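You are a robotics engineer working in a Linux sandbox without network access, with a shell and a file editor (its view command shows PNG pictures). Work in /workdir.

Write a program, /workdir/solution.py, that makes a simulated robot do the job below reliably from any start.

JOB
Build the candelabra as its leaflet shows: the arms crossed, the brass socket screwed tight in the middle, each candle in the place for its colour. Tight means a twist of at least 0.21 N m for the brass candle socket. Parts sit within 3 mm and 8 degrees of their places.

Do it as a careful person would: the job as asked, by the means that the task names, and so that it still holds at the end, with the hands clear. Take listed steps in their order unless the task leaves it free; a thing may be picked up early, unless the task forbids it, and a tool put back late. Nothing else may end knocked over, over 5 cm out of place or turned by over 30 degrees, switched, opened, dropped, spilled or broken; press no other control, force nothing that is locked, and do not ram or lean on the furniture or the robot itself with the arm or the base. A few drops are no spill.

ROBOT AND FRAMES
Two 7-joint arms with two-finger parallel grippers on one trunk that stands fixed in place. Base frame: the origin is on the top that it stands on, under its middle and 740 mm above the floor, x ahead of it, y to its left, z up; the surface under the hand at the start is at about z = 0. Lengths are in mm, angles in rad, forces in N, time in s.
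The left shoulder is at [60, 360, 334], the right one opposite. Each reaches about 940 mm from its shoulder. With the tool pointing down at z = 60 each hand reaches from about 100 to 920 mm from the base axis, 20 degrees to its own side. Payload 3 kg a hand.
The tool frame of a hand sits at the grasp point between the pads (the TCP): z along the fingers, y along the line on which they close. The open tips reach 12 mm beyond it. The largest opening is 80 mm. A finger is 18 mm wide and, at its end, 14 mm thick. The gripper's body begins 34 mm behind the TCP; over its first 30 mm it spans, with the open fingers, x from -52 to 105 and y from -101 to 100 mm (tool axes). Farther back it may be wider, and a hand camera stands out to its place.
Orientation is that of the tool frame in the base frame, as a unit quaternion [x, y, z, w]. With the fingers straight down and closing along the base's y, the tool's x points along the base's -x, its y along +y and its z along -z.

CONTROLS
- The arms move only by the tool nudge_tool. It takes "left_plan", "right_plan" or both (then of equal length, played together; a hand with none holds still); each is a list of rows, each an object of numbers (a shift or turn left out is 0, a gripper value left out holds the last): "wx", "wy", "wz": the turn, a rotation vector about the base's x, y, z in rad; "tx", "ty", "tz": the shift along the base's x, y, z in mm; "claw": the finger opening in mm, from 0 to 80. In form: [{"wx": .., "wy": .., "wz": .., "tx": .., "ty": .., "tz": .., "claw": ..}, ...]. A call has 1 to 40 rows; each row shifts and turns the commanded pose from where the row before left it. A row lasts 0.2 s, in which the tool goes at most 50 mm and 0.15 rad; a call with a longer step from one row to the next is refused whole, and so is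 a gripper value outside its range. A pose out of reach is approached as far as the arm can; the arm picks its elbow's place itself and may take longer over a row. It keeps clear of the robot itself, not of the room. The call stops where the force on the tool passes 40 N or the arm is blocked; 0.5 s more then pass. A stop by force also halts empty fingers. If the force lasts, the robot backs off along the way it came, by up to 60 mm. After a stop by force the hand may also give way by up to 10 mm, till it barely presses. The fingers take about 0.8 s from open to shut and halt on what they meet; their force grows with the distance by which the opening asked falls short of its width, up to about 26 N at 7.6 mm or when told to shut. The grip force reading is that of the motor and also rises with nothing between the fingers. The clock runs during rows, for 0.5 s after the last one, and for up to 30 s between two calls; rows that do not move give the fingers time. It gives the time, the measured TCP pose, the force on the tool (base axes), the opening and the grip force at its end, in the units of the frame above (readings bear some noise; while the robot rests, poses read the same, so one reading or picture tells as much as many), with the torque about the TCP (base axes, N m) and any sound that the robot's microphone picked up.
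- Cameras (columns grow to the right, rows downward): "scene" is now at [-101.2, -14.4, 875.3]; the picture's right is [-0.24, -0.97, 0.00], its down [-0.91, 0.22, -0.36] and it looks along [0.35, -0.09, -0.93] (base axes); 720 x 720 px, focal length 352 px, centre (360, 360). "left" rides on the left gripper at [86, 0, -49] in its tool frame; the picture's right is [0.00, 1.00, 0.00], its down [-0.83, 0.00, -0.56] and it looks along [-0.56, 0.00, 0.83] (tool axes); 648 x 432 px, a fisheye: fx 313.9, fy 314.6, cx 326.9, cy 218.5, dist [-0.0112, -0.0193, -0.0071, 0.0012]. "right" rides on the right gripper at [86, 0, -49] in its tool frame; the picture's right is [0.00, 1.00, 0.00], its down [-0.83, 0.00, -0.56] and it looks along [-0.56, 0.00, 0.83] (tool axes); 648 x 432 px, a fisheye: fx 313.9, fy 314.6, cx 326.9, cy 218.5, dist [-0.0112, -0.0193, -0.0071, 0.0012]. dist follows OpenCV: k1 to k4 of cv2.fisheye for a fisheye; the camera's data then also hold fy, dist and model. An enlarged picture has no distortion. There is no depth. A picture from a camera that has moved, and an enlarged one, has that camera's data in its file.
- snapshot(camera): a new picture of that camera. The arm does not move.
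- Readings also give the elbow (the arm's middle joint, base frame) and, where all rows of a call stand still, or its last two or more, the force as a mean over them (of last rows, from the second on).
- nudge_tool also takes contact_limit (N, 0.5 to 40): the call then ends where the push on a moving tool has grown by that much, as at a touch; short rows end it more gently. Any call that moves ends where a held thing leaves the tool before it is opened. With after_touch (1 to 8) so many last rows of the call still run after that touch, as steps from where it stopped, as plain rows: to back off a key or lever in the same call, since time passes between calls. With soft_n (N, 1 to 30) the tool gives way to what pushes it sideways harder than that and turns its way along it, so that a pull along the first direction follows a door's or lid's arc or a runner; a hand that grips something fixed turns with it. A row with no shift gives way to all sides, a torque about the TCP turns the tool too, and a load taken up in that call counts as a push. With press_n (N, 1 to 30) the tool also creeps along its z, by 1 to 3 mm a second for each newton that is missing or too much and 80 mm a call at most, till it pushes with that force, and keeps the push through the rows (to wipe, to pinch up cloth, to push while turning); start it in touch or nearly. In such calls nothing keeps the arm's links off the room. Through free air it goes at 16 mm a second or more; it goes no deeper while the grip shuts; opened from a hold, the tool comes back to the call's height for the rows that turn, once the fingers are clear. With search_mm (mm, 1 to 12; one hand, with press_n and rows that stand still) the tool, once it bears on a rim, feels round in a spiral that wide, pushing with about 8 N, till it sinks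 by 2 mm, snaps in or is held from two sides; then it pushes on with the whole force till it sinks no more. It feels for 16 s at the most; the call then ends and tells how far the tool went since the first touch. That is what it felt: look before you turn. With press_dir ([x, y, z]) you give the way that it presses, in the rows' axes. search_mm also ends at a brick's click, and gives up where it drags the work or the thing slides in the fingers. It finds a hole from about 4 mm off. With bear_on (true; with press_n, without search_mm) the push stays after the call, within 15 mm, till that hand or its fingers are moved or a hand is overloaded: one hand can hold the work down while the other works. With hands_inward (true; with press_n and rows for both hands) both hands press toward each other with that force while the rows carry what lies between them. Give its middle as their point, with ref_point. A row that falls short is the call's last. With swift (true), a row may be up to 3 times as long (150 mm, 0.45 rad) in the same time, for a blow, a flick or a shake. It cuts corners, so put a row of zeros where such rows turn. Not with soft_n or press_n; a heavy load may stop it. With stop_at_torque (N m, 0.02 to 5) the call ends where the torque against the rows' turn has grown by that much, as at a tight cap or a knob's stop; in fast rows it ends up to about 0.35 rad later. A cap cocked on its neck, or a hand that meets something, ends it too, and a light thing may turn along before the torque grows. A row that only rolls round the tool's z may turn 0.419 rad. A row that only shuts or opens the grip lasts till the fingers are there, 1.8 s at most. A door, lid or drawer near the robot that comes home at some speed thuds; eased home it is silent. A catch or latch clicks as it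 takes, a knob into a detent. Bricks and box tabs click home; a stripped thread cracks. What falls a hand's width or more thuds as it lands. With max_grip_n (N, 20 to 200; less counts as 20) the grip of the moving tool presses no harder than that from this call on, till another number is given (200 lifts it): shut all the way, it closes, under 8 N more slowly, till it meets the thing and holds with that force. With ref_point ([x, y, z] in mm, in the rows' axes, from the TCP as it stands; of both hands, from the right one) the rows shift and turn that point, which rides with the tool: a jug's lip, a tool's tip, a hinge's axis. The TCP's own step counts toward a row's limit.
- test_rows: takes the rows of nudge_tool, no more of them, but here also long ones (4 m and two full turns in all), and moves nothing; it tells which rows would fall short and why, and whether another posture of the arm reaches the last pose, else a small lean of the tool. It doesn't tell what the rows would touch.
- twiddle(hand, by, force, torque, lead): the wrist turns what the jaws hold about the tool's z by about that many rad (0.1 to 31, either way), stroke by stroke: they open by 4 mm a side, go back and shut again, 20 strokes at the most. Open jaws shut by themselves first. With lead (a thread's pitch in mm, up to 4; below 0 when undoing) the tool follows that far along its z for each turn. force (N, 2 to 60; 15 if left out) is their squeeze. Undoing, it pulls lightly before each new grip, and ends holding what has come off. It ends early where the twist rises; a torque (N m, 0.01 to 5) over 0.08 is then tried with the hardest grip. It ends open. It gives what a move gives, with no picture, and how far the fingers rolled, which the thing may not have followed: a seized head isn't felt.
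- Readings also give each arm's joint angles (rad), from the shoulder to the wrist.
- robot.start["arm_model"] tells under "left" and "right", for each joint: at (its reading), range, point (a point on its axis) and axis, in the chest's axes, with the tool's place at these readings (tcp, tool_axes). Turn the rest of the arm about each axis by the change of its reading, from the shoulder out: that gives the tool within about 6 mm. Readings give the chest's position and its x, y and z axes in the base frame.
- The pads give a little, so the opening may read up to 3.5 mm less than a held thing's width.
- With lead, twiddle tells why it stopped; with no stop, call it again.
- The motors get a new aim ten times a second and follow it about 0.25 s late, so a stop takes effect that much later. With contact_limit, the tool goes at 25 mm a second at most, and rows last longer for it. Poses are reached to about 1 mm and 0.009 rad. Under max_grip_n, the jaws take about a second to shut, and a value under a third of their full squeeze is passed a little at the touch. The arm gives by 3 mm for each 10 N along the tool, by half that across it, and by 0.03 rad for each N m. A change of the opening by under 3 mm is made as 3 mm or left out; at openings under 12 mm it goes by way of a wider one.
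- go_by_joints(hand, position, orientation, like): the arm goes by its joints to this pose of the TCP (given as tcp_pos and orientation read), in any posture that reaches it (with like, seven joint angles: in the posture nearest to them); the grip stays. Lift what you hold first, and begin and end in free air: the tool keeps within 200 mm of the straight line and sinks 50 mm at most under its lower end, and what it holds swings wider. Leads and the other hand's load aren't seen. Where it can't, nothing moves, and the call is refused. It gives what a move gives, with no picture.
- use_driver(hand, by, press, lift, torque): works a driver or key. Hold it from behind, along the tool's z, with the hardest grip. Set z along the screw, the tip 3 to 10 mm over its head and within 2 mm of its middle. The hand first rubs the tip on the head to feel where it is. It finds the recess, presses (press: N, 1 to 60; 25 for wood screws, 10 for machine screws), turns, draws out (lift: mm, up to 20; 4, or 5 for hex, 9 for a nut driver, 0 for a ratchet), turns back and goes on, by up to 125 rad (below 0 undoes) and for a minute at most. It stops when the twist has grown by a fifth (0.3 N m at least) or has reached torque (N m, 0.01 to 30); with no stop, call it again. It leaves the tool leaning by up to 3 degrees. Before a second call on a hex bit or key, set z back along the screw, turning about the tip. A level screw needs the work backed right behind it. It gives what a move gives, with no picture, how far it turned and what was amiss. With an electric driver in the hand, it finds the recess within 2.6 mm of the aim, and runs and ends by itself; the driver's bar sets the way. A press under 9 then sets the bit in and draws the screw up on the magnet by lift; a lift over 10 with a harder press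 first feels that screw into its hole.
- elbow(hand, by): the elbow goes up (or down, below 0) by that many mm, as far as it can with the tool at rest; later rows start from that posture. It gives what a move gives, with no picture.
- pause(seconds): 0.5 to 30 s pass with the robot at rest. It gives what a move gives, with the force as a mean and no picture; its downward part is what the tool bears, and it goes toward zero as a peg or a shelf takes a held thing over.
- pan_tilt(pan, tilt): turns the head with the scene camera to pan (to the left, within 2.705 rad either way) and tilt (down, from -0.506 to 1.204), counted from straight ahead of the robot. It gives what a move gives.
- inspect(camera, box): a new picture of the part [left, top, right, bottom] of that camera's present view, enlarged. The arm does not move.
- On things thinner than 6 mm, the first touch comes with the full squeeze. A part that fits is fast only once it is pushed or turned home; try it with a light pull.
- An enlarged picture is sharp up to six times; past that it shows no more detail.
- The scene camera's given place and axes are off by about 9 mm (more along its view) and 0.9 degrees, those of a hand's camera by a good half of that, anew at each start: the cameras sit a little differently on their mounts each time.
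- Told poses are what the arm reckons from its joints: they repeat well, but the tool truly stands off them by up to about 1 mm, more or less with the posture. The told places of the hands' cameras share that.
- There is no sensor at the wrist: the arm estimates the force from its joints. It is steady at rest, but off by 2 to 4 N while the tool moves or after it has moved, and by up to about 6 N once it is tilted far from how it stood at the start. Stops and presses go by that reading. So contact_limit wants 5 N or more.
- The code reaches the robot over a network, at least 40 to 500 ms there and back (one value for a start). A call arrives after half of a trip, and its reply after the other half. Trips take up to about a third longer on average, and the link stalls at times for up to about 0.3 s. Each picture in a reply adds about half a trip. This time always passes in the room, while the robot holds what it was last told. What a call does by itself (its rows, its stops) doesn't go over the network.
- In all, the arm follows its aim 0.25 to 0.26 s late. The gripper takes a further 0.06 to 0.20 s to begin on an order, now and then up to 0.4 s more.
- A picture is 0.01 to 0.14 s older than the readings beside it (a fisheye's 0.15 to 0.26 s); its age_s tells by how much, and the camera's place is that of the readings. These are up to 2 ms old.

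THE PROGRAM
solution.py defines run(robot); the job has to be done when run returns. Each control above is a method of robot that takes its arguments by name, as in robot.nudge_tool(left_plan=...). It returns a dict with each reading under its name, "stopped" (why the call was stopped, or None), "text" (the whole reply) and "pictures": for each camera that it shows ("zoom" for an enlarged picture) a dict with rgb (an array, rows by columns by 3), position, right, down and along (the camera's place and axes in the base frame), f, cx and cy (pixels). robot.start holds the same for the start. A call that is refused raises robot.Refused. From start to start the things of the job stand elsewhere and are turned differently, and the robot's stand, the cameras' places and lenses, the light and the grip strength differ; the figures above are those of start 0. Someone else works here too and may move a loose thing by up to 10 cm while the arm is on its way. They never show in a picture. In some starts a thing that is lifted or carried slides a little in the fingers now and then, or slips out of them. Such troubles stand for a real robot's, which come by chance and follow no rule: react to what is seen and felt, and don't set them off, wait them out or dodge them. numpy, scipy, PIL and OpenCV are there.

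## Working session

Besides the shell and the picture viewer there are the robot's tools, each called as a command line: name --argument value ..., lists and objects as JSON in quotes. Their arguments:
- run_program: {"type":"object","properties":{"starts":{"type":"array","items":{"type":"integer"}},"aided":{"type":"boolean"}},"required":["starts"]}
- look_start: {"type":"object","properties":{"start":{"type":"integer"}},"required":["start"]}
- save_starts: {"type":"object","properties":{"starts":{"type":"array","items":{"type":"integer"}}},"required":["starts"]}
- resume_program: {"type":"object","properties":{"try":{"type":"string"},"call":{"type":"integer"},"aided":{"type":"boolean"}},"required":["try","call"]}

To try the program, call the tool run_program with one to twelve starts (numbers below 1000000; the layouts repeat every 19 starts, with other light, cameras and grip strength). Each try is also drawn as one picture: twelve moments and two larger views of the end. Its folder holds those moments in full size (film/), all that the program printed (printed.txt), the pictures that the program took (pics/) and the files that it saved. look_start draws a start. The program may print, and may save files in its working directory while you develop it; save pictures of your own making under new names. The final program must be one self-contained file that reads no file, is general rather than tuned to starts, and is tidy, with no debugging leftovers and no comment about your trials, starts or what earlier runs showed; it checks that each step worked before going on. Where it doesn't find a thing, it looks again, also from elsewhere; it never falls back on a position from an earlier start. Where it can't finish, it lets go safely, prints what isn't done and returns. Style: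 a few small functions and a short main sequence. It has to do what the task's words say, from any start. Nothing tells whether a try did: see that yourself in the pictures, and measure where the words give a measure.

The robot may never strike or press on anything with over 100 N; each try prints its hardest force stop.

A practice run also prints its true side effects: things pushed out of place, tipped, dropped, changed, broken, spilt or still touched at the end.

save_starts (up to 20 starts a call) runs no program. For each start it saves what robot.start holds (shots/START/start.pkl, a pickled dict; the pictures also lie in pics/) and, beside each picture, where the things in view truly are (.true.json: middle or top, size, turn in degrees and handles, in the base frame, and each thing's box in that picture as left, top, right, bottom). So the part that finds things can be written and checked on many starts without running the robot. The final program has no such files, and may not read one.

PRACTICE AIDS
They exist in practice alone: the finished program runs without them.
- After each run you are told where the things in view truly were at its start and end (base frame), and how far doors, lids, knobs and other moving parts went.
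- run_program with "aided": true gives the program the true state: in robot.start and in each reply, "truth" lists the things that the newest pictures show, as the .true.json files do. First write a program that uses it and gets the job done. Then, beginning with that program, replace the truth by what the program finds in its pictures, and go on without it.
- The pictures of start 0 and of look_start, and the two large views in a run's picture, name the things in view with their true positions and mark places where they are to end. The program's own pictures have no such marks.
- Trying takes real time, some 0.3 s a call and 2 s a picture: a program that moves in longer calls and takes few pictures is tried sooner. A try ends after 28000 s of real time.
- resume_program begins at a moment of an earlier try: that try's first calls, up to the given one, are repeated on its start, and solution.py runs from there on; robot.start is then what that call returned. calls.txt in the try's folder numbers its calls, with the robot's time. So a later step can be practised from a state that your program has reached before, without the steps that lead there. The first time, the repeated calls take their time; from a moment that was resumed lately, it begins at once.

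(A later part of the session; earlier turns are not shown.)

```bash
cd /workdir; wc -l src/*.py dev/*.py; cat solution.py; cat src/a_head.py src/b_shapes.py
```

```text
   81 src/a_head.py
   96 src/b_shapes.py
  139 src/c_vision.py
  124 src/d_arms.py
   85 src/e_hand.py
   80 src/f_parts.py
  172 src/g_cell.py
  112 src/h_work.py
   27 dev/ba1.py
   28 dev/ba2.py
   21 dev/cal.py
   43 dev/dims.py
   68 dev/ex.py
   33 dev/geo.py
   47 dev/kin.py
   16 dev/load.py
   10 dev/mont.py
   18 dev/prof.py
    8 dev/prof2.py
    7 dev/prof3.py
   17 dev/rep.py
    8 dev/rep2.py
   15 dev/t1.py
   16 dev/t2.py
    7 dev/t3.py
   77 dev/wrap.py
 1355 total
import sys; sys.path.insert(0,'/workdir/dev')
import wrap; from wrap import say,keep,draw,describe
globals().update({k:v for k,v in wrap.G.items() if not k.startswith('__')})
def main(robot):
    cell=Cell(robot);L,R=cell.hands;r=np.radians
    L.mount=np.load('/workdir/dev/mL0.npy')
    cell.room=np.vstack([TRUNK,chain((440,50,60),(464,245,60),45,6),chain((560,-200,60),(560,-560,60),50,8),chain((620,-200,200),(620,-560,200),70,8),[(1e7+690,0,0,1e7)]])
    P=lambda k,x,y,a=0:Part(k,upright((x,y,0),r(a)))
    cell.foot=P(FOOT,365,-228,-72)
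    cell.parts=[cell.foot,P(LONG_BEAD,294,277),P(ROUND_BEAD,251,-154),P(LONG_ARM,254,0,-6),P(SHORT_ARM,567,180,-128),P(COLLAR,514,-45),P(PAN,179,-148),P(PAN,177,-228),P(PAN,204,-335),P(SILVER_SOCKET,576,-143),P(SILVER_SOCKET,429,-392),P(SILVER_SOCKET,331,-403)]
    a=np.arctan2(11,38.8);cell.parts.append(Part(BRASS_SOCKET,pose((349.2,338.5,13),about(2,a)@about(1,np.pi/2-.07))))
    R.glide(shifted(R.aim,(-100,0,100)))
    hands=cell.hands
    import types
    for seat in STEPS[:7]:
        say('=====',seat.kind.name)
        parts=[p for p in cell.parts if p.kind is seat.kind and not p.seated]
        if seat.kind is BRASS_SOCKET: set_aside(cell,parts[0])
        move=plan_seating(cell,parts,seat)
        take(cell,move);put_on(cell,move,seat)
moves0=wrap.G['moves']
wrap.G['moves']=lambda cell,hand,*a:moves0(cell,hand,*a) if hand.side=='left' else []
run=wrap.guarded(main)
"""Builds the candelabra of the leaflet with two arms and their hand cameras.

Lengths are in mm, angles in rad. A pose is a 4 x 4 matrix in the base frame.
"""
from dataclasses import dataclass
from itertools import accumulate, combinations, product

import cv2
import numpy as np
from numpy.linalg import inv, norm
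from scipy.optimize import least_squares
from scipy.sparse.csgraph import dijkstra
from scipy.spatial.distance import cdist
from scipy.spatial.transform import Rotation


class Setback(Exception):
    """A step went wrong in a way that another try may mend."""


# ---------------------------------------------------------------- geometry

def pose(at=(0, 0, 0), axes=np.eye(3)):
    result = np.eye(4)
    result[:3, :3], result[:3, 3] = axes, at
    return result


def turn(vector):
    return Rotation.from_rotvec(vector).as_matrix()


def about(axis, angle):
    """Rotation matrices about x (0), y (1) or z (2), for one angle or many."""
    i, j = (axis + 1) % 3, (axis + 2) % 3
    result = np.zeros(np.shape(angle) + (3, 3))
    result[..., axis, axis] = 1
    result[..., i, i] = result[..., j, j] = np.cos(angle)
    result[..., j, i], result[..., i, j] = np.sin(angle), -np.sin(angle)
    return result


def upright(at, yaw=0.0):
    return pose(at, about(2, yaw))


def shifted(frame, by):
    return pose(frame[:3, 3] + by, frame[:3, :3])


def raised(frame, by):
    return shifted(frame, (0, 0, by))


def carry(frame, points):
    return np.asarray(points) @ frame[:3, :3].T + frame[:3, 3]


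def yaw_of(frame):
    return np.arctan2(frame[1, 0], frame[0, 0])


def lean_of(frame):
    return np.arccos(np.clip(frame[2, 2], -1, 1))


def unit(vectors):
    return vectors / np.maximum(norm(vectors, axis=-1, keepdims=True), 1e-9)


def difference(start, end):
    """The shift and the rotation vector that take one pose to another."""
    return np.r_[end[:3, 3] - start[:3, 3], Rotation.from_matrix(end[:3, :3] @ start[:3, :3].T).as_rotvec()]


def grid(reach, step):
    """Offsets on a lattice; reach and step hold one value for each axis."""
    axes = [s * np.arange(-round(r / s), round(r / s) + 1) for r, s in np.broadcast(reach, step)]
    return np.stack(np.meshgrid(*axes), -1).reshape(-1, len(axes))


# ---------------------------------------------------------------- shapes of the parts

def ring(radius, z):
    """Points and tangents of a level circle."""
    angle = np.linspace(0, 2 * np.pi, int(np.clip(4 * radius, 24, 60)), endpoint=False)
    c, s = np.cos(angle), np.sin(angle)
    return np.c_[radius * c, radius * s, z + 0 * c], np.c_[-s, c, 0 * c]


def line(start, end):
    count = int(np.clip(norm(end - start), 8, 30))
    return np.linspace(start, end, count + 4)[2:-2], np.tile(unit(end - start), (count, 1))


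def joined(edges):
    return tuple(map(np.vstack, zip(*edges)))


class Turned:
    """A round solid. Outside and bore are profiles of (radius, height); rims are its sharp circles."""

    def __init__(self, outside, rims, bore=((0, 0),)):
        self.outside, self.bore = np.array(outside, float).T, np.array(bore, float).T
        self.rims = joined([ring(*rim) for rim in rims])

    def holds(self, points):
        radius, z = norm(points[..., :2], axis=-1), points[..., 2]
        outer = np.interp(z, *self.outside[::-1], left=0, right=0)
        return (radius < outer - 0.15) & (radius > np.interp(z, *self.bore[::-1]) - 0.01)

    def edges(self, eye):
        """The rims, and the outline where the lines of sight graze the solid."""
        z = np.linspace(*self.outside[1, [0, -1]], 26)[1:-1]
        below, radius, above = (np.interp(z + dz, *self.outside[::-1]) for dz in (-0.01, 0, 0.01))
        slope = (above - below) / 0.02
        cosine = (radius + slope * (eye[2] - z)) / max(norm(eye[:2]), 1e-6)
        z, radius, slope, cosine = (np.tile(v[abs(cosine) < 1], 2) for v in (z, radius, slope, cosine))
        angle = np.arctan2(eye[1], eye[0]) + np.arccos(cosine) * np.repeat([1, -1], len(z) // 2)
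        points = np.c_[radius * np.cos(angle), radius * np.sin(angle), z]
        tangents = unit(np.cross(np.c_[np.cos(angle), np.sin(angle), -slope], eye - points))
        return joined([self.rims, (points, tangents)])


class Block:
    """A box around the z axis. Only the edges of its top are looked for."""

    def __init__(self, length, width, bottom, top):
        self.low, self.high = np.array([-length / 2, -width / 2, bottom]), np.array([length / 2, width / 2, top])
        corners = self.high * np.array([(1, 1, 1), (-1, 1, 1), (-1, -1, 1), (1, -1, 1)])
        self.lines = joined(map(line, corners, np.roll(corners, 1, 0)))

    def holds(self, points):
        return ((points > self.low + 0.05) & (points < self.high - 0.05)).all(-1)

    def edges(self, eye):
        return self.lines


class Compound:
    """Solids in a row, each given with its place along x."""

    def __init__(self, *pieces):
        self.pieces = [(solid, np.array([x, 0, 0])) for solid, x in pieces]

    def holds(self, points):
        return np.any([solid.holds(points - at) for solid, at in self.pieces], 0)

    def edges(self, eye):
        found = [(solid.edges(eye - at), at) for solid, at in self.pieces]
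        return joined([(points + at, tangents) for (points, tangents), at in found])


def socket_shape(cup, mouth):
    return Turned([(11.5, 0), (11.5, 3), (8, 6), (8, 11), (cup - 0.9, 15), (cup, 19), (cup, 36.3), (cup + 1, 38.5), (cup + 1, 40)],
                  [(11.5, 0), (11.5, 3), (8, 6), (4.2, 0), (cup + 1, 40), (mouth, 40)],
                  [(4.2, 0), (4.2, 14), (0, 14.1), (0, 18), (mouth - 1, 18.1), (mouth - 1, 38), (mouth, 40)])


def bead_shape(face, belly, height):
    z = np.linspace(0, height, 13)
    radius = np.sqrt(belly ** 2 - (belly ** 2 - face ** 2) * (2 * z / height - 1) ** 2)
    return Turned(np.c_[radius, z], product((face, 6.33), (0, height)), [(6.33, 0)])


def arm_shape(reach):
    return Compound((HUB, 0), (Block(9.7, 9.7, 5, 9), 0), (Block(2 * reach, 10.6, 0, 8.3), 0), (ARM_END, reach), (ARM_END, -reach))


BASE = Turned([(54.7, 0), (54.7, 5.7), (46, 11), (44.2, 13.6), (20, 22), (14, 26), (15, 29.5)], [(54.7, 5.7), (44.25, 13.6), (15, 29.5)])
THREAD = Turned([(3.98, 120), (3.98, 132.3), (3, 134)], [(3, 134)])
HUB = Turned([(13.96, 0), (13.96, 9)], [(13.96, 0), (13.96, 9)])
PIN = Turned([(3.96, 3), (3.96, 14.3), (2.8, 16)], [(2.8, 16)])
ARM_END = Turned([(12, 0), (12, 8.2), (11.3, 9), (3.96, 9.01), (3.96, 23.3), (2.8, 25)], [(11.9, 0), (11.55, 8.6), (2.8, 25)])
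DISH = Turned([(22.9, 0), (22.9, 9)], [(22.92, 9), (21.57, 9), (4.54, 3)], [(4.5, 0), (4.5, 3), (21.6, 3.5), (21.6, 9)])
RING = Turned([(11.9, 0), (11.9, 11.5), (11.45, 12)], [(11.87, 0.2), (11.44, 12), (6.81, 12)], [(6.4, 11.5), (6.81, 12)])
TAPER = Turned([(10.5, 0), (10.5, 78), (4, 89), (0.6, 90), (0.6, 98)], [(10.5, 0), (10.5, 78)])
```

```bash
cd /workdir; cat src/c_vision.py src/d_arms.py
```

```text
# ---------------------------------------------------------------- fitting shapes to pictures

class View:
    """A picture with its camera; mount is the camera's true pose in its told one."""

    def __init__(self, picture, mount):
        axes = np.column_stack([picture['right'], picture['down'], picture['along']])
        self.told = pose(picture['position'], Rotation.from_matrix(axes).as_matrix())
        self.frame = self.told @ mount
        self.eye = self.frame[:3, 3]
        self.rgb = picture['rgb']
        self.focus = np.array([picture['f'], picture.get('fy', picture['f'])])
        self.centre = np.array([picture['cx'], picture['cy']])
        self.fisheye = picture['dist'] if picture.get('model') == 'fisheye' else None
        self.blurs = {}

    def bent(self, angle):
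        """Distance from the picture's centre, in focal lengths, of a ray at this angle."""
        if self.fisheye is None:
            return np.tan(np.minimum(angle, 1.5))
        return angle * (1 + sum(k * angle ** (2 * n + 2) for n, k in enumerate(self.fisheye)))

    def project(self, points):
        local = (points - self.eye) @ self.frame[:3, :3]
        if self.fisheye is None:
            return self.centre + self.focus * local[..., :2] / np.maximum(local[..., 2:], 1)
        angle = np.arctan2(norm(local[..., :2], axis=-1, keepdims=True), local[..., 2:])
        return self.centre + self.focus * unit(local[..., :2]) * self.bent(np.minimum(angle, 1.35))

    def rays(self, pixels):
        flat = (pixels - self.centre) / self.focus
        angles = np.linspace(0, 1.35, 2000)
        angle = np.interp(norm(flat, axis=-1, keepdims=True), self.bent(angles), angles)
        return np.concatenate([unit(flat) * np.sin(angle), np.cos(angle)], -1) @ self.frame[:3, :3].T

    def on_level(self, pixels, z):
        rays = self.rays(pixels)
        return self.eye + rays * (z - self.eye[2]) / np.minimum(rays[..., 2:], -0.02)

    def shows(self, pixels):
        return ((pixels > 2) & (pixels < np.array(self.rgb.shape[1::-1]) - 3)).all(-1)

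    def pixels_per_mm(self, point):
        return self.focus[0] / norm(point - self.eye)

    def edge_map(self, blur):
        """The structure tensor (xx, xy, yy) of the colours, scaled to the height of a step."""
        blur = round(max(blur, 0.8), 1)
        if blur not in self.blurs:
            smooth = cv2.GaussianBlur(self.rgb.astype(np.float32), (0, 0), blur) * (1.25 * np.hypot(blur, 0.8))
            dx, dy = (cv2.Sobel(smooth, -1, a, 1 - a, ksize=1) for a in (1, 0))
            self.blurs[blur] = np.dstack([(a * b).mean(2) for a, b in ((dx, dx), (dx, dy), (dy, dy))])
        return self.blurs[blur]

    def contrast(self, pixels, normals, blur):
        """Height of the step in colour across the normals, less that along them."""
        maps = pixels.astype(np.float32)
        xx, xy, yy = cv2.split(cv2.remap(self.edge_map(blur), maps, None, cv2.INTER_LINEAR))
        nx, ny = normals[..., 0], normals[..., 1]
        across = np.maximum(xx * nx * nx + 2 * xy * nx * ny + yy * ny * ny, 0)
        return np.maximum(np.sqrt(across) - 1.5 * np.sqrt(np.maximum(xx + yy - across, 0)), 0)


def model_edges(shape, frame, view):
    """The shape's edges that the view shows: points, tangents, pixels and normals in the picture."""
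    eye = carry(inv(frame), view.eye)
    points, tangents = shape.edges(eye)
    hidden = shape.holds(points[:, None] + np.geomspace(0.6, 90, 24)[:, None] * unit(eye - points)[:, None]).any(1)
    points, tangents = carry(frame, points[~hidden]), tangents[~hidden] @ frame[:3, :3].T
    pixels = view.project(points)
    along = unit(view.project(points + 0.01 * tangents) - pixels)
    keep = view.shows(pixels)
    return points[keep], tangents[keep], pixels[keep], along[keep, ::-1] * (1, -1)


def likely_poses(shape, frames, view, offsets, blur_mm, count):
    """The few shifted frames whose edges fall best on edges of the picture."""
    peaks = []
    for frame in frames:
        points, _, _, normals = model_edges(shape, frame, view)
        if len(points) < 12:
            continue
        every = slice(None, None, len(points) // 120 + 1)
        blur = blur_mm * view.pixels_per_mm(frame[:3, 3])
        contrast = np.vstack([view.contrast(view.project(points[every] + some[:, None]), normals[every], blur)
                              for some in np.array_split(offsets, len(offsets) // 4000 + 1)])
        score = (contrast / (contrast + 15)).mean(1)
        for _ in range(count):
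            best = score.argmax()
            peaks.append((score[best], shifted(frame, offsets[best])))
            score[norm(offsets - offsets[best], axis=1) <= 3 * blur_mm] = -1
    return [frame for score, frame in sorted(peaks, key=lambda peak: -peak[0])[:count] if score > 0]


def edge_residuals(shape, frame, view, window):
    """For each model edge: its distance from the nearest strong edge, and how a move changes that."""
    points, tangents, pixels, normals = model_edges(shape, frame, view)
    if not len(points):
        return np.zeros(0), np.zeros((0, 6))
    scale = view.pixels_per_mm(frame[:3, 3])
    width = max(window * scale, 2)
    steps = np.linspace(-width, width, 25)
    contrast = view.contrast(pixels[:, None] + steps[:, None] * normals[:, None], normals[:, None], 0.12 * scale)
    before, here, after = contrast[:, :-2], contrast[:, 1:-1], contrast[:, 2:]
    merit = np.sqrt(here) * np.exp(-(steps[1:-1] / width) ** 2) * ((here >= before) & (here >= after) & (here > 6))
    pick = np.arange(len(points)), merit.argmax(1)
    bend = np.minimum(before - 2 * here + after, -1e-6)[pick]
    found = steps[pick[1] + 1] + (steps[1] - steps[0]) * np.clip(0.5 * (before - after)[pick] / bend, -1, 1)
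    planes = unit(np.cross(view.rays(pixels + found[:, None] * normals), tangents))
    distance = np.where(merit[pick] > 0, ((points - view.eye) * planes).sum(1), 99)
    return distance, np.hstack([planes, np.cross(points - frame[:3, 3], planes)])


def refine(shape, frame, views, slack, axes=np.eye(3), windows=(0.9, 0.7, 0.5, 0.4, 0.4)):
    """Moves the frame till its edges fit. Slack tells how far it may shift along and turn about the axes."""
    freedom = np.kron(np.eye(2), axes) * slack
    grain = max(1.0, 4 / min(view.pixels_per_mm(frame[:3, 3]) for view in views))
    moved, weight = np.zeros(6), np.zeros(1)
    for window in grain * np.array(windows):
        distance, slope = map(np.concatenate, zip(*(edge_residuals(shape, frame, v, window) for v in views)))
        if len(distance) < 12:
            return frame, 0.0
        slope, step = slope @ freedom, np.zeros(6)
        for _ in range(3):
            weight = 1 / (1 + ((distance + slope @ step) / (0.4 * window)) ** 2) ** 2
            trust = weight / 0.3 ** 2
            step = -np.linalg.solve((slope.T * trust) @ slope + np.eye(6), slope.T @ (trust * distance) + moved)
        moved += step
        change = freedom @ step
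        frame = pose(frame[:3, 3] + change[:3], turn(change[3:]) @ frame[:3, :3])
    return frame, weight.mean()


def fit(shape, frames, view, offsets, slack, axes=np.eye(3), blur_mm=0.4):
    """Searches the offsets from the frames for the shape. Gives its pose and the share of its edges seen."""
    found = [refine(shape, frame, [view], slack, axes) for frame in likely_poses(shape, frames, view, offsets, blur_mm, 3)]
    return max(found, key=lambda result: result[1], default=(frames[0], 0.0))


# ---------------------------------------------------------------- the arms and the room they need

SIDES = {'left': 1, 'right': -1}
LOWEST = np.array([-2.862, -1.728, -2.862, 0.105, -2.862, -0.576, -3.648])
HIGHEST = np.array([2.862, 1.728, 2.862, 3.037, 2.862, 3.124, 2.077])
SHOULDER, UPPER_ARM, FOREARM, WRIST = np.array([(60, -360, 334), (82.5, 0, 316), (-82.5, 0, 384), (-88, 0, 207)])


def chain(start, end, radius, count):
    """Balls in a row. Bodies are given as balls: x, y, z and radius."""
    return np.c_[np.linspace(start, end, count), np.full(count, radius)]


def placed(frame, balls):
    centres = balls[:, :3] @ np.swapaxes(frame[..., :3, :3], -1, -2) + frame[..., None, :3, 3]
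    return np.concatenate([centres, np.broadcast_to(balls[:, 3:], centres.shape[:-1] + (1,))], -1)


def clearance(balls, obstacles):
    """The least gap to the obstacles, for one body or for each of many."""
    flat = balls.reshape(-1, 4)
    gaps = (cdist(flat[:, :3], obstacles[:, :3]) - obstacles[:, 3]).min(1) - flat[:, 3]
    return gaps.reshape(balls.shape[:-1]).min(-1)


TABLE = np.array([(300, 0, -1e7, 1e7)])
TRUNK = np.vstack([chain((0, 0, 20), (0, 0, 800), 42, 22), [(40, 0, 80, 42)]]
                  + [chain((60, y, 30), (60, y, 250), 76, 6) for y in (-360, 360)]
                  + [chain((-20, y - 30, 40), (-20, y + 30, 40), 85, 2) for y in (-360, 360)]
                  + [chain((85, y - 35, -15), (85, y + 35, -15), 50, 3) for y in (-360, 360)])
PALM = np.vstack([chain((0, -87, -51), (0, 87, -51), 17, 13), chain((0, -78, -82), (0, 78, -82), 28, 7),
                  [(94, 0, -65, 21), (60, 0, -84, 14), (0, 60, -140, 32), (0, -60, -140, 32)],
                  chain((-42, -7, -56), (-42, 7, -56), 13, 2), [(-38, 0, -76, 20)],
                  chain((0, 0, -140), (0, 0, -215), 48, 3)])


def fingers(gap):
    return np.array([(0, side * (gap / 2 + out), z, radius) for side in (-1, 1)
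                     for out, z, radius in ((7, 5, 10), (8, -7, 11), (16, -24, 13))])


def pointing(heading, tilt=0.0):
    """Tool axes: the camera looks toward the heading, and the fingers lean that way by the tilt."""
    return about(2, heading) @ about(1, -tilt) @ np.diag([-1, 1, -1])


def forward(side, q):
    """The tool's pose and the arm's balls for one set of joint angles or for many."""
    mirror = np.array([1, -SIDES[side], 1])
    turns = list(accumulate((about(axis, q[..., n]) for n, axis in enumerate((2, 1, 2, 1, 2, 1, 2))), np.matmul))
    elbow = SHOULDER + turns[2] @ UPPER_ARM
    wrist = elbow + turns[3] @ FOREARM
    tool = np.zeros(q.shape[:-1] + (4, 4)) + np.eye(4)
    tool[..., :3, :3], tool[..., :3, 3] = turns[6] * np.outer(mirror, mirror), (wrist + turns[5] @ WRIST) * mirror
    links = [(elbow, 95), (wrist, 60), (wrist + 75 * turns[5][..., 1], 50), (wrist - 75 * turns[5][..., 1], 50)]
    links += [(wrist + turns[3] @ (0, 0, -back), 72) for back in (110, 200, 290)]
    links += [(SHOULDER + turns[2] @ (0, 0, up), 85) for up in (110, 220)]
    return tool, np.stack([np.insert(centre * mirror, 3, radius, -1) for centre, radius in links], -2)


def inverse(side, tool):
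    """All joint angles that reach a tool pose, in fine steps of the last joint."""
    mirror = np.array([1, -SIDES[side], 1])
    q7 = np.arange(LOWEST[6], HIGHEST[6], 0.02)
    hand = tool[:3, :3] * np.outer(mirror, mirror) @ about(2, -q7)
    span = tool[:3, 3] * mirror - hand @ WRIST - SHOULDER
    upper, fore = norm(UPPER_ARM), norm(FOREARM)
    with np.errstate(invalid='ignore'):
        q4 = np.arccos(((span ** 2).sum(1) - upper ** 2 - fore ** 2) / (2 * upper * fore))
        q4 += np.arctan2(UPPER_ARM[0], UPPER_ARM[2]) - np.arctan2(FOREARM[0], FOREARM[2])
        in_forearm, in_hand = about(1, -q4) @ UPPER_ARM + FOREARM, np.einsum('nji,nj->ni', hand, span)
        roll = np.arcsin(-in_hand[:, 1] / in_forearm[:, 0])
    found = []
    for q5, sign in product((roll, np.pi - roll), (1, -1)):
        q6 = np.arctan2(in_forearm[:, 0] * np.cos(q5), in_forearm[:, 2]) - np.arctan2(in_hand[:, 0], in_hand[:, 2])
        arm = hand @ about(1, -q6) @ about(2, -q5) @ about(1, -q4)
        found.append(np.c_[np.arctan2(sign * arm[:, 1, 2], sign * arm[:, 0, 2]), sign * np.arccos(np.clip(arm[:, 2, 2], -1, 1)),
                           np.arctan2(sign * arm[:, 2, 1], -sign * arm[:, 2, 0]), q4, q5, q6, q7])
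    q = (np.vstack(found) - LOWEST) % (2 * np.pi) + LOWEST
    return q[((q > LOWEST + 0.04) & (q < HIGHEST - 0.04)).all(1)]


def posture(side, tool, obstacles, near=None):
    """The easiest clear joint angles for a tool pose, with their strain; infinite strain if there are none."""
    q = inverse(side, tool)
    strain = 5 * np.maximum(0.35 - np.minimum(q - LOWEST, HIGHEST - q), 0).sum(1)
    strain += 0.4 * abs(q[:, [2, 4]]).sum(1) + 0.1 * abs(q[:, 6]) + 3 * np.maximum(1 - q[:, 3], 0)
    merit = strain if near is None else strain + 2 * abs(q - near).sum(1)
    few = np.argsort(merit)[:36:3]
    if len(few):
        arm = forward(side, q[few])[1]
        for n in few[(clearance(arm, obstacles) > 8) & (arm[:, 0, 2] > 330)]:
            return q[n], strain[n]
    return None, np.inf


def route(side, start, goal, obstacles, load):
    """The quickest clear way between two postures, as postures between which the joints go straight."""
    def room(q):
        tool, arm = forward(side, q)
        return clearance(np.concatenate([arm, placed(tool, np.vstack([PALM, load]))], -2), obstacles)

    stops = [start, goal] + [np.array([swing, 0, 0, 2.0, 0, 1.15, roll]) for swing in (-0.9, 0, 0.9) for roll in (-2, 0)]
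    for q in (start, goal):
        tool = forward(side, q)[0]
        for lift in (50, 110, 180, 280):
            q = posture(side, raised(tool, lift), obstacles, q)[0]
            if q is None:
                break
            stops.append(q)
    stops = stops[:2] + [q for q in stops[2:] if room(q) > 8]
    need = np.minimum(room(np.array(stops)) - 3, 20)
    lengths = np.zeros((len(stops), len(stops)))
    for a, b in combinations(range(len(stops)), 2):
        length = abs(stops[a] - stops[b]).max()
        if room(np.linspace(stops[a], stops[b], int(length / 0.07) + 5)).min() >= min(need[a], need[b]):
            lengths[a, b] = length + 0.6
    before = dijkstra(lengths, directed=False, indices=0, return_predecessors=True)[1]
    way = [1]
    while way[0] > 0:
        way.insert(0, before[way[0]])
    if way[0] < 0:
        raise Setback('no clear way for the %s arm' % side)
    return [stops[n] for n in way]
```

```bash
cd /workdir; cat src/e_hand.py src/f_parts.py
```

```text
# ---------------------------------------------------------------- a hand

class Hand:
    """One arm with its gripper and its camera."""

    def __init__(self, robot, side):
        self.robot, self.side = robot, side
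        self.read(robot.start)
        self.aim = self.tool
        self.lens = robot.start['pictures'][side]
        self.camera = inv(self.tool) @ View(self.lens, np.eye(4)).told
        self.mount = np.eye(4)
        self.part = self.hold = None

    def read(self, reply):
        at, turned, self.joints, self.force, self.torque, self.gap = (
            np.array(reply['%s_%s' % (self.side, name)]) for name in
            ('tcp_pos', 'orientation', 'joint angles', 'ft_force', 'wrist_torque', 'finger_gap'))
        self.tool = pose(at, Rotation.from_quat(turned).as_matrix())

    def call(self, control, **arguments):
        try:
            reply = getattr(self.robot, control)(**arguments)
        except self.robot.Refused as refusal:
            raise Setback('%s was refused: %s' % (control, refusal))
        self.read(reply)
        if reply['stopped']:
            self.aim = self.tool
        return reply

    def rows(self, goal, step):
        way = difference(self.aim, goal)
        count = int(min(max(norm(way[:3]) / step, norm(way[3:]) / 0.12) + 1, 36))
        return [dict(zip(('tx', 'ty', 'tz', 'wx', 'wy', 'wz'), map(float, way / count)))] * count

    def nudge(self, rows, **options):
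        return self.call('nudge_tool', **{self.side + '_plan': rows}, **options)['stopped']

    def glide(self, goal, step=25, rest=0, **options):
        """Goes in a straight line, step mm a row. Tells whether it came through without a stop."""
        rows, self.aim = self.rows(goal, step) + [{'tx': 0}] * rest, goal
        return not self.nudge(rows, **options)

    def can_glide(self, goal):
        return 'would fall short' not in ' '.join(self.robot.test_rows(**{self.side + '_plan': self.rows(goal, 25)}))

    def swing(self, start, end, goal=None):
        """Goes by the joints, in stages so short that the tool keeps near the straight line."""
        path = forward(self.side, np.linspace(start, end, 15))[0][:, :3, 3]
        if norm(path - np.linspace(path[0], path[-1], 15), axis=1).max() > 150 or path[:, 2].min() < path[[0, -1], 2].min() - 35:
            self.swing(start, (start + end) / 2)
            return self.swing((start + end) / 2, end, goal)
        goal = forward(self.side, end)[0] if goal is None else goal
        reply = self.call('go_by_joints', hand=self.side, position=goal[:3, 3].tolist(), like=end.tolist(),
                          orientation=Rotation.from_matrix(goal[:3, :3]).as_quat().tolist())
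        if reply['stopped']:
            raise Setback('the %s arm was stopped: %s' % (self.side, reply['stopped']))
        self.aim = goal

    def jaws(self, opening, **options):
        self.nudge([{'claw': float(np.clip(opening, 0, 80))}], **options)

    def rest(self, seconds=0.5):
        self.call('pause', seconds=seconds)

    def overview(self):
        return View(self.robot.snapshot(camera=self.side)['pictures'][self.side], self.mount)

    def look(self, point, radius):
        """An enlarged view of the ball around a point."""
        lens = View(self.lens, self.mount)
        local = carry(lens.frame @ inv(self.tool @ self.camera @ self.mount), point)
        half = np.clip(radius * lens.pixels_per_mm(local), 54, 200)
        x, y = np.clip(lens.project(local), half, np.array(lens.rgb.shape[1::-1]) - half)
        reply = self.robot.inspect(camera=self.side, box=[int(x - half), int(y - half), int(x + half), int(y + half)])
        return View(reply['pictures']['zoom'], self.mount)

    def load(self):
        """The fingers and what they hold, as balls in the tool frame."""
        return np.vstack([fingers(self.gap)] + ([placed(self.hold, self.part.kind.balls)] if self.part else []))

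    def body(self, joints=None):
        tool, arm = forward(self.side, self.joints if joints is None else joints)
        shoulder = np.r_[SHOULDER * (1, -SIDES[self.side], 1), 125]
        return np.vstack([arm, shoulder, placed(tool, np.vstack([PALM, self.load()]))])
# ---------------------------------------------------------------- the parts and the leaflet's steps

@dataclass(eq=False)
class Kind:
    name: str
    shape: object
    balls: np.ndarray
    height: float
    width: float        # between the fingers
    grip: float         # height on the part of the pads' middle
    colour: str
    keyed: bool = False


@dataclass(eq=False)
class Part:
    kind: Kind
    frame: np.ndarray
    seated: bool = False

    def balls(self):
        return placed(self.frame, self.kind.balls)

    def middle(self):
        return carry(self.frame, (0, 0, self.kind.height / 2))


@dataclass(eq=False)
class Seat:
    """A part's place in the frame of the foot, and the peg or cup that takes it."""
    kind: Kind
    place: np.ndarray
    peg: object
    peg_place: np.ndarray
    entry: float        # height of the peg's top over the place
    drop: float = 0.0   # how far the part has to slide by itself, since the peg would meet the palm


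def post(low, high, radius, count):
    return chain((0, 0, low), (0, 0, high), radius, count)


def arm_kind(name, reach):
    ends = [(x, 0, z, radius) for x in (-reach, reach) for z, radius in ((4, 13), (19, 6))]
    balls = np.vstack([chain((-reach, 0, 4), (reach, 0, 4), 7, reach // 6), ends, [(0, 0, 2, 14)]])
    return Kind(name, arm_shape(reach), balls, 9, 28, 11, 'pale', True)


def candle_kind(colour):
    return Kind(colour + ' candle', TAPER, post(8, 86, 11, 8), 90, 21, 67, colour)


FOOT = Kind('foot', Compound((BASE, 0), (Block(8.82, 8.82, 29.5, 119.5), 0), (THREAD, 0)),
            np.vstack([post(35, 128, 6.5, 13), [(0, 0, 5, 26)], np.insert(ring(38, 0)[0][::6], 3, 19, 1)]), 134, 9, 106, 'pale', True)
LONG_BEAD = Kind('long bead', bead_shape(10.55, 12.95, 34), post(10, 24, 14, 3), 34, 26, 21, 'wood')
ROUND_BEAD = Kind('round bead', bead_shape(10.12, 16.41, 26), post(13, 13, 17, 1), 26, 33, 15, 'wood')
LONG_ARM, SHORT_ARM = arm_kind('long arm', 100), arm_kind('short arm', 68)
COLLAR = Kind('brass collar', RING, post(6, 6, 13.5, 1), 12, 24, 11, 'brass')
PAN = Kind('drip pan', DISH, np.insert(ring(15, 3)[0][::8], 3, 10, 1), 9, 46, 11, 'pale')
BRASS_SOCKET = Kind('brass socket', socket_shape(15, 11.85), post(10, 29, 17, 3), 40, 30, 26, 'brass')
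SILVER_SOCKET = Kind('silver socket', socket_shape(13.75, 11.85), post(10, 29, 16, 3), 40, 27.5, 26, 'pale')
RED, CREAM, ORANGE = map(candle_kind, ('red', 'cream', 'orange'))


def leaflet_steps():
    """The seats in the leaflet's order. The long arm lies along x and the short one along y."""
    steps, z, palm = [], 29.5, 33
    for kind in (LONG_BEAD, LONG_ARM, ROUND_BEAD, SHORT_ARM, COLLAR, PAN, BRASS_SOCKET):
        place = upright((0, 0, z), np.pi / 2 * (kind is SHORT_ARM))
        steps.append(Seat(kind, place, FOOT.shape, np.eye(4), FOOT.height - z, max(FOOT.height - z - kind.grip - palm, 0)))
        z += 3 if kind is PAN else kind.height
    arms = [(steps[1].place, 100), (steps[3].place, 68)]
    ends = [place @ pose((x, 0, 0)) for place, reach in arms for x in (reach, -reach)]
    steps += [Seat(PAN, raised(end, 9), ARM_END, end, 16) for end in ends]
    steps += [Seat(SILVER_SOCKET, raised(end, 12), Compound((DISH, 0), (PIN, 0)), raised(end, 9), 13) for end in ends]
    sockets = [(RED, steps[6]), (CREAM, steps[-2]), (CREAM, steps[-1]), (ORANGE, steps[-4]), (ORANGE, steps[-3])]
    return steps + [Seat(kind, raised(cup.place, 18), cup.kind.shape, cup.place, 22) for kind, cup in sockets]


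STEPS = leaflet_steps()
```

```bash
cd /workdir; cat src/g_cell.py src/h_work.py
```

```text
# ---------------------------------------------------------------- planning moves

PARKED = np.array([-0.95, -0.5, 0, 2.35, 0, 0.3, 0])
HEADINGS = np.arange(24) * np.pi / 12
HOVER = 50


class Cell:
    """The two hands and what is known to stand on the table."""

    def __init__(self, robot):
        self.hands = [Hand(robot, side) for side in SIDES]
        self.room = np.vstack([TRUNK])
        self.parts = []
        self.foot = None
        self.chance = np.random.default_rng(0)
        self.setbacks = 0

    def other(self, hand):
        return self.hands[hand is self.hands[0]]

    def things(self, *without):
        """The balls of the room and of the parts on the table."""
        return np.vstack([self.room] + [part.balls() for part in self.parts if part not in without])

    def obstacles(self, hand, *without):
        """What stands in a hand's way while the other arm is parked."""
        return np.vstack([self.things(hand.part, *without), self.other(hand).body(PARKED)])


def travel(cell, hand, q, goal=None):
    """Parks the other arm and takes this one to a posture."""
    other = cell.other(hand)
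    for mover, end, tool in ((other, PARKED, None), (hand, q, goal)):
        if mover is hand or norm(other.tool - forward(other.side, PARKED)[0]) > 15:
            obstacles = np.vstack([TABLE, cell.things(mover.part), cell.other(mover).body()])
            way = route(mover.side, mover.joints, end, obstacles, mover.load())
            for n in range(1, len(way)):
                mover.swing(way[n - 1], way[n], tool if n == len(way) - 1 else None)


class Reach:
    """Rates tool poses that a hand comes down to from a hover, among given obstacles."""

    def __init__(self, cell, hand, obstacles, gap, hover, touched=TABLE):
        self.cell, self.hand, self.obstacles, self.hover = cell, hand, obstacles, hover
        self.body, self.touched, self.known = np.vstack([PALM, fingers(gap)]), touched, {}

    def __call__(self, tool):
        key = (np.round(tool, 2) + 0.0).tobytes()
            self.known[key] = self.rate(tool)

    def rate(self, tool):
        """The cost of a tool pose, and the posture for the hover."""
        side, way = self.hand.side, np.array([raised(tool, z) for z in np.linspace(0, self.hover, 4)])
        room = clearance(placed(way, self.body), self.obstacles).min()
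        if min(room, clearance(placed(tool, PALM), self.touched)) < 3:
            return np.inf, None
        obstacles = np.vstack([TABLE, self.obstacles])
        low, low_strain = posture(side, tool, obstacles)
        high, high_strain = (None, np.inf) if low is None else posture(side, way[-1], obstacles, low)
        if high is None or abs(high - low).max() > 0.9:
            return np.inf, None
        whim = self.cell.setbacks * self.cell.chance.random()
        return max(low_strain, high_strain) + 0.12 * max(25 - room, 0) + 0.05 * abs(high - self.hand.joints).max() + whim, high


def grasps(part, tilts):
    """Tool poses that hold a part by its sides, with the finger tips off the table."""
    kind, axis = part.kind, part.frame[:3, 2]
    if kind.keyed:
        slants = np.arange(4) * np.pi / 2 if kind is FOOT else [end + off for end in (0, np.pi) for off in (-0.5, -0.25, 0, 0.25, 0.5)]
        headings = yaw_of(part.frame) + np.array(slants)
    else:
        headings = HEADINGS if abs(axis[2]) > 0.8 else np.arctan2(axis[1], axis[0]) + np.array([0, np.pi])
    for heading, tilt in product(headings, tilts):
        pads = carry(part.frame, (0, 0, kind.grip))
        pads[2] = max(pads[2], 9 * (np.cos(tilt) + abs(np.sin(tilt))) + 1.8)
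        yield pose(pads, pointing(heading, tilt)) @ pose((0, 0, -3))


def poses_of(kind, frame):
    """The poses in which a part fills the same place."""
    return [frame @ upright((0, 0, 0), yaw) for yaw in ((0, np.pi) if kind.keyed else HEADINGS)]


def seat_reach(cell, hand, seat, obstacles):
    axis = (cell.foot.frame @ seat.place)[:2, 3]
    beside = obstacles[norm(obstacles[:, :2] - axis, axis=1) > 17]
    return Reach(cell, hand, beside, seat.kind.width + 12, seat.entry - seat.drop + 75)


@dataclass
class Move:
    cost: float
    hand: Hand
    part: Part
    grasp: np.ndarray       # the tool in the frame of the part
    pick: np.ndarray        # posture over the part
    goal: np.ndarray        # the part's pose when it is let go
    put: np.ndarray         # posture over the goal


def moves(cell, hand, part, tilts, goals, put, extra=np.zeros((0, 4))):
    """The ways in which a hand can take a part to one of the goals."""
    pick = Reach(cell, hand, np.vstack([cell.obstacles(hand, part), extra]), part.kind.width + 16, HOVER, np.vstack([TABLE, part.balls()]))
    busy = norm(hand.tool - forward(hand.side, PARKED)[0]) > 15
    for tool in grasps(part, tilts):
        pick_cost, over_part = pick(tool)
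        grasp = inv(part.frame) @ tool
        for goal in goals if over_part is not None else ():
            put_cost, over_goal = put(goal @ grasp)
            if over_goal is not None:
                cost = pick_cost + put_cost + 0.15 * abs(over_goal - over_part).max() - 0.4 * busy
                yield Move(cost, hand, part, grasp, over_part, goal, over_goal)


def cheapest(found):
    return min(found, key=lambda move: move.cost, default=None)


def plan_seating(cell, parts, seat, extra=np.zeros((0, 4))):
    """The best way to take one of the parts straight from above and seat it, or None."""
    goals = poses_of(seat.kind, raised(cell.foot.frame @ seat.place, seat.drop))
    found = []
    for hand in cell.hands:
        put = seat_reach(cell, hand, seat, np.vstack([cell.obstacles(hand), extra]))
        for part in parts:
            if lean_of(part.frame) < 0.3:
                found += moves(cell, hand, part, [0], goals, put, extra)
    return cheapest(found)


def finished(foot):
    """The balls of the whole candelabra on a foot."""
    return np.vstack([placed(foot, FOOT.balls)] + [placed(foot @ seat.place, seat.kind.balls) for seat in STEPS])


def free_spots(cell, part):
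    """A few places on the table with much room around them, the nearer the better."""
    spots = np.c_[grid((180, 400), 20) + (370, 0)]
    obstacles = np.vstack([cell.things(part)] + ([] if part is cell.foot else [finished(cell.foot.frame)]))
    obstacles = obstacles[obstacles[:, 2] - obstacles[:, 3] < 250]
    gaps = cdist(spots, obstacles[:, :2]) - obstacles[:, 3]
    size = (norm(part.kind.balls[:, :2], axis=1) + part.kind.balls[:, 3]).max()
    tall = obstacles[:, 2] + obstacles[:, 3] > 55
    merit = np.minimum(gaps.min(1) - size, 50) + np.minimum(gaps[:, tall].min(1), 220 if part is cell.foot else 130) / 2
    merit -= 0.03 * norm(spots - part.frame[:2, 3], axis=1)
    merit -= 0.5 * np.maximum(320 - cdist(spots, [(60, 360), (60, -360)]).min(1), 0)
    merit[gaps.min(1) < size + 12] = -np.inf
    for _ in range(4):
        best = merit.argmax()
        if merit[best] > -np.inf:
            yield np.r_[spots[best], 0]
        merit[norm(spots - spots[best], axis=1) < 90] = -np.inf


def plan_setting_aside(cell, part):
    """The best way to stand a part on a free spot; failing that, to lay it there for another go."""
    kind = part.kind
    for lying, spot in product((False, True), list(free_spots(cell, part))):
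        frame = pose(spot + (0, 0, kind.width / 2), about(1, np.pi / 2)) if lying else pose(spot)
        goals = [pose(frame[:3, 3], about(2, yaw) @ frame[:3, :3]) for yaw in HEADINGS]
        found = []
        for hand in cell.hands:
            put = Reach(cell, hand, cell.obstacles(hand, part), kind.width + 16, HOVER)
            found += moves(cell, hand, part, (0, 0.25, 0.5, -0.25, -0.5, -0.7), goals, put)
        if found:
            return cheapest(found)
    raise Setback('no way to take hold of the ' + kind.name)
# ---------------------------------------------------------------- handling the parts

def measure(shape, frame, view, reach, slack, yaws=(0,), step=0.7):
    """Fits a shape near the frame where it is expected. Reach is how far to search along each axis."""
    frames = [pose(frame[:3, 3], about(2, yaw) @ frame[:3, :3]) for yaw in yaws]
    return fit(shape, frames, view, grid(reach, step), slack, blur_mm=0.6 * step)


def locate(hand, part):
    """Looks closely at a part and corrects its pose."""
    kind = part.kind
    centre = carry(part.frame, (0, 0, max(kind.height - 30, kind.height / 2)))
    view = hand.look(centre, 42)
    turns = kind.keyed or abs(part.frame[2, 2]) < 0.8
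    frame, seen = measure(kind.shape, part.frame, view, (13, 13, 0), (3, 3, 0.5, 0, 0, 0.1 * turns), (-0.08, 0, 0.08) if turns else (0,))
    if seen < 0.45:
        raise Setback('the %s is not where it was' % kind.name)
    part.frame = frame


def take(cell, move):
    hand, part = move.hand, move.part
    if abs(hand.gap - part.kind.width - 16) > 3:
        hand.jaws(part.kind.width + 16)
    travel(cell, hand, move.pick, raised(part.frame @ move.grasp, HOVER))
    hand.rest()
    locate(hand, part)
    tool = part.frame @ move.grasp
    if not (hand.glide(raised(tool, 22)) and hand.glide(tool, 5, contact_limit=10)):
        raise Setback('the fingers met something beside the ' + part.kind.name)
    hand.jaws(0)
    hand.part, hand.hold = part, inv(hand.tool) @ part.frame
    if abs(hand.gap + 1 - part.kind.width) > 3.5:
        raise Setback('the fingers missed the ' + part.kind.name)
    hand.glide(raised(tool, 45), 12)


def measure_hold(hand, view):
    """Finds how the held part sits in the fingers."""
    kind, tool = hand.part.kind, view.told @ inv(hand.camera)
    axes, pivot = tool[:3, :3], pose((0, 0, 3))
    frames = [tool @ pivot @ pose(axes=about(1, lean)) @ inv(pivot) @ hand.hold for lean in (0, -0.12, 0.12)]
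    offsets = (grid((3, 1, 5), 0.7) + (0, 0, 2)) @ axes.T
    frame, seen = fit(kind.shape, frames, view, offsets, (2, 2, 2, 0.01, 0.05, 0.05 * kind.keyed), axes)
    if seen < 0.3:
        raise Setback('the %s does not sit well in the fingers' % kind.name)
    hand.hold = inv(tool) @ frame


def measure_peg(cell, hand, seat, goal):
    """Looks at the peg from two heights and at the held part. Gives the part's place."""
    peg = cell.foot.frame @ seat.peg_place
    top = (cell.foot.frame @ raised(seat.place, seat.entry))[:3, 3]
    on_stem = seat.peg is FOOT.shape
    hand.rest(0.8)
    far = hand.look(top - (0, 0, 75), 80) if on_stem else hand.look(top - (0, 0, 10), 40)
    slack = (2, 2, 0.6, 0.002, 0.002, 0.05 * on_stem)
    found, seen = measure(seat.peg, peg, far, (11, 11, 0), slack)
    if seen < 0.25:
        raise Setback('the place for the %s is not where it was' % seat.kind.name)
    shift = (found - peg)[:3, 3] * (1, 1, 0)
    hand.glide(shifted(raised(goal, seat.entry - seat.drop + 28), shift) @ inv(hand.hold), rest=3)
    measure_hold(hand, hand.look(carry(hand.tool @ hand.hold, (0, 0, hand.part.kind.height / 2)), 34))
    near = hand.look(top + shift - (0, 0, 8), 18 if on_stem else 28)
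    found, seen = refine(seat.peg, found, [far, near], slack)
    tip = carry(found @ inv(seat.peg_place) @ seat.place, (0, 0, seat.entry))
    return upright(tip - (0, 0, seat.entry), yaw_of(goal) + difference(peg, found)[5])


def line_up(hand, tool):
    """Goes to a tool pose and takes out what the joints' friction leaves."""
    hand.glide(tool, 12, rest=1)
    for _ in range(3):
        miss = (tool - hand.tool)[:3, 3] * (1, 1, 0)
        if norm(miss) < 0.3:
            break
        hand.glide(shifted(hand.aim, miss), rest=1)


def let_go(hand):
    hand.jaws(hand.part.kind.width + 12)
    hand.part.frame = hand.tool @ hand.hold
    hand.part = None


def put_on(cell, move, seat):
    hand, part = move.hand, move.part
    travel(cell, hand, move.put, raised(move.goal @ move.grasp, seat.entry - seat.drop + 75))
    place = measure_peg(cell, hand, seat, move.goal)
    if not part.kind.keyed:
        place = upright(place[:3, 3], yaw_of(hand.tool @ hand.hold))
    line_up(hand, raised(place, seat.entry + 2.5) @ inv(hand.hold))
    hand.glide(raised(hand.aim, seat.drop - seat.entry - 2), 2.5, contact_limit=7)
    let_go(hand)
    hand.glide(raised(hand.aim, seat.entry - seat.drop + 30), 15, rest=1)
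    part.frame = place
    view = hand.look(carry(place, (0, 0, max(part.kind.height - 30, part.kind.height / 2))), 42)
    part.frame, seen = measure(part.kind.shape, place, view, (1.4, 1.4, 8), (0.3, 0.3, 3, 0.03, 0.03, 0.05 * part.kind.keyed))
    part.seated = True


def set_aside(cell, part):
    move = plan_setting_aside(cell, part)
    hand = move.hand
    take(cell, move)
    tool = move.goal @ move.grasp
    travel(cell, hand, move.put, raised(tool, HOVER))
    hand.glide(raised(tool, 12))
    hand.glide(raised(tool, -1), 2.5, contact_limit=6)
    let_go(hand)
    part.frame = move.goal
    hand.glide(raised(tool, HOVER), 15)
```

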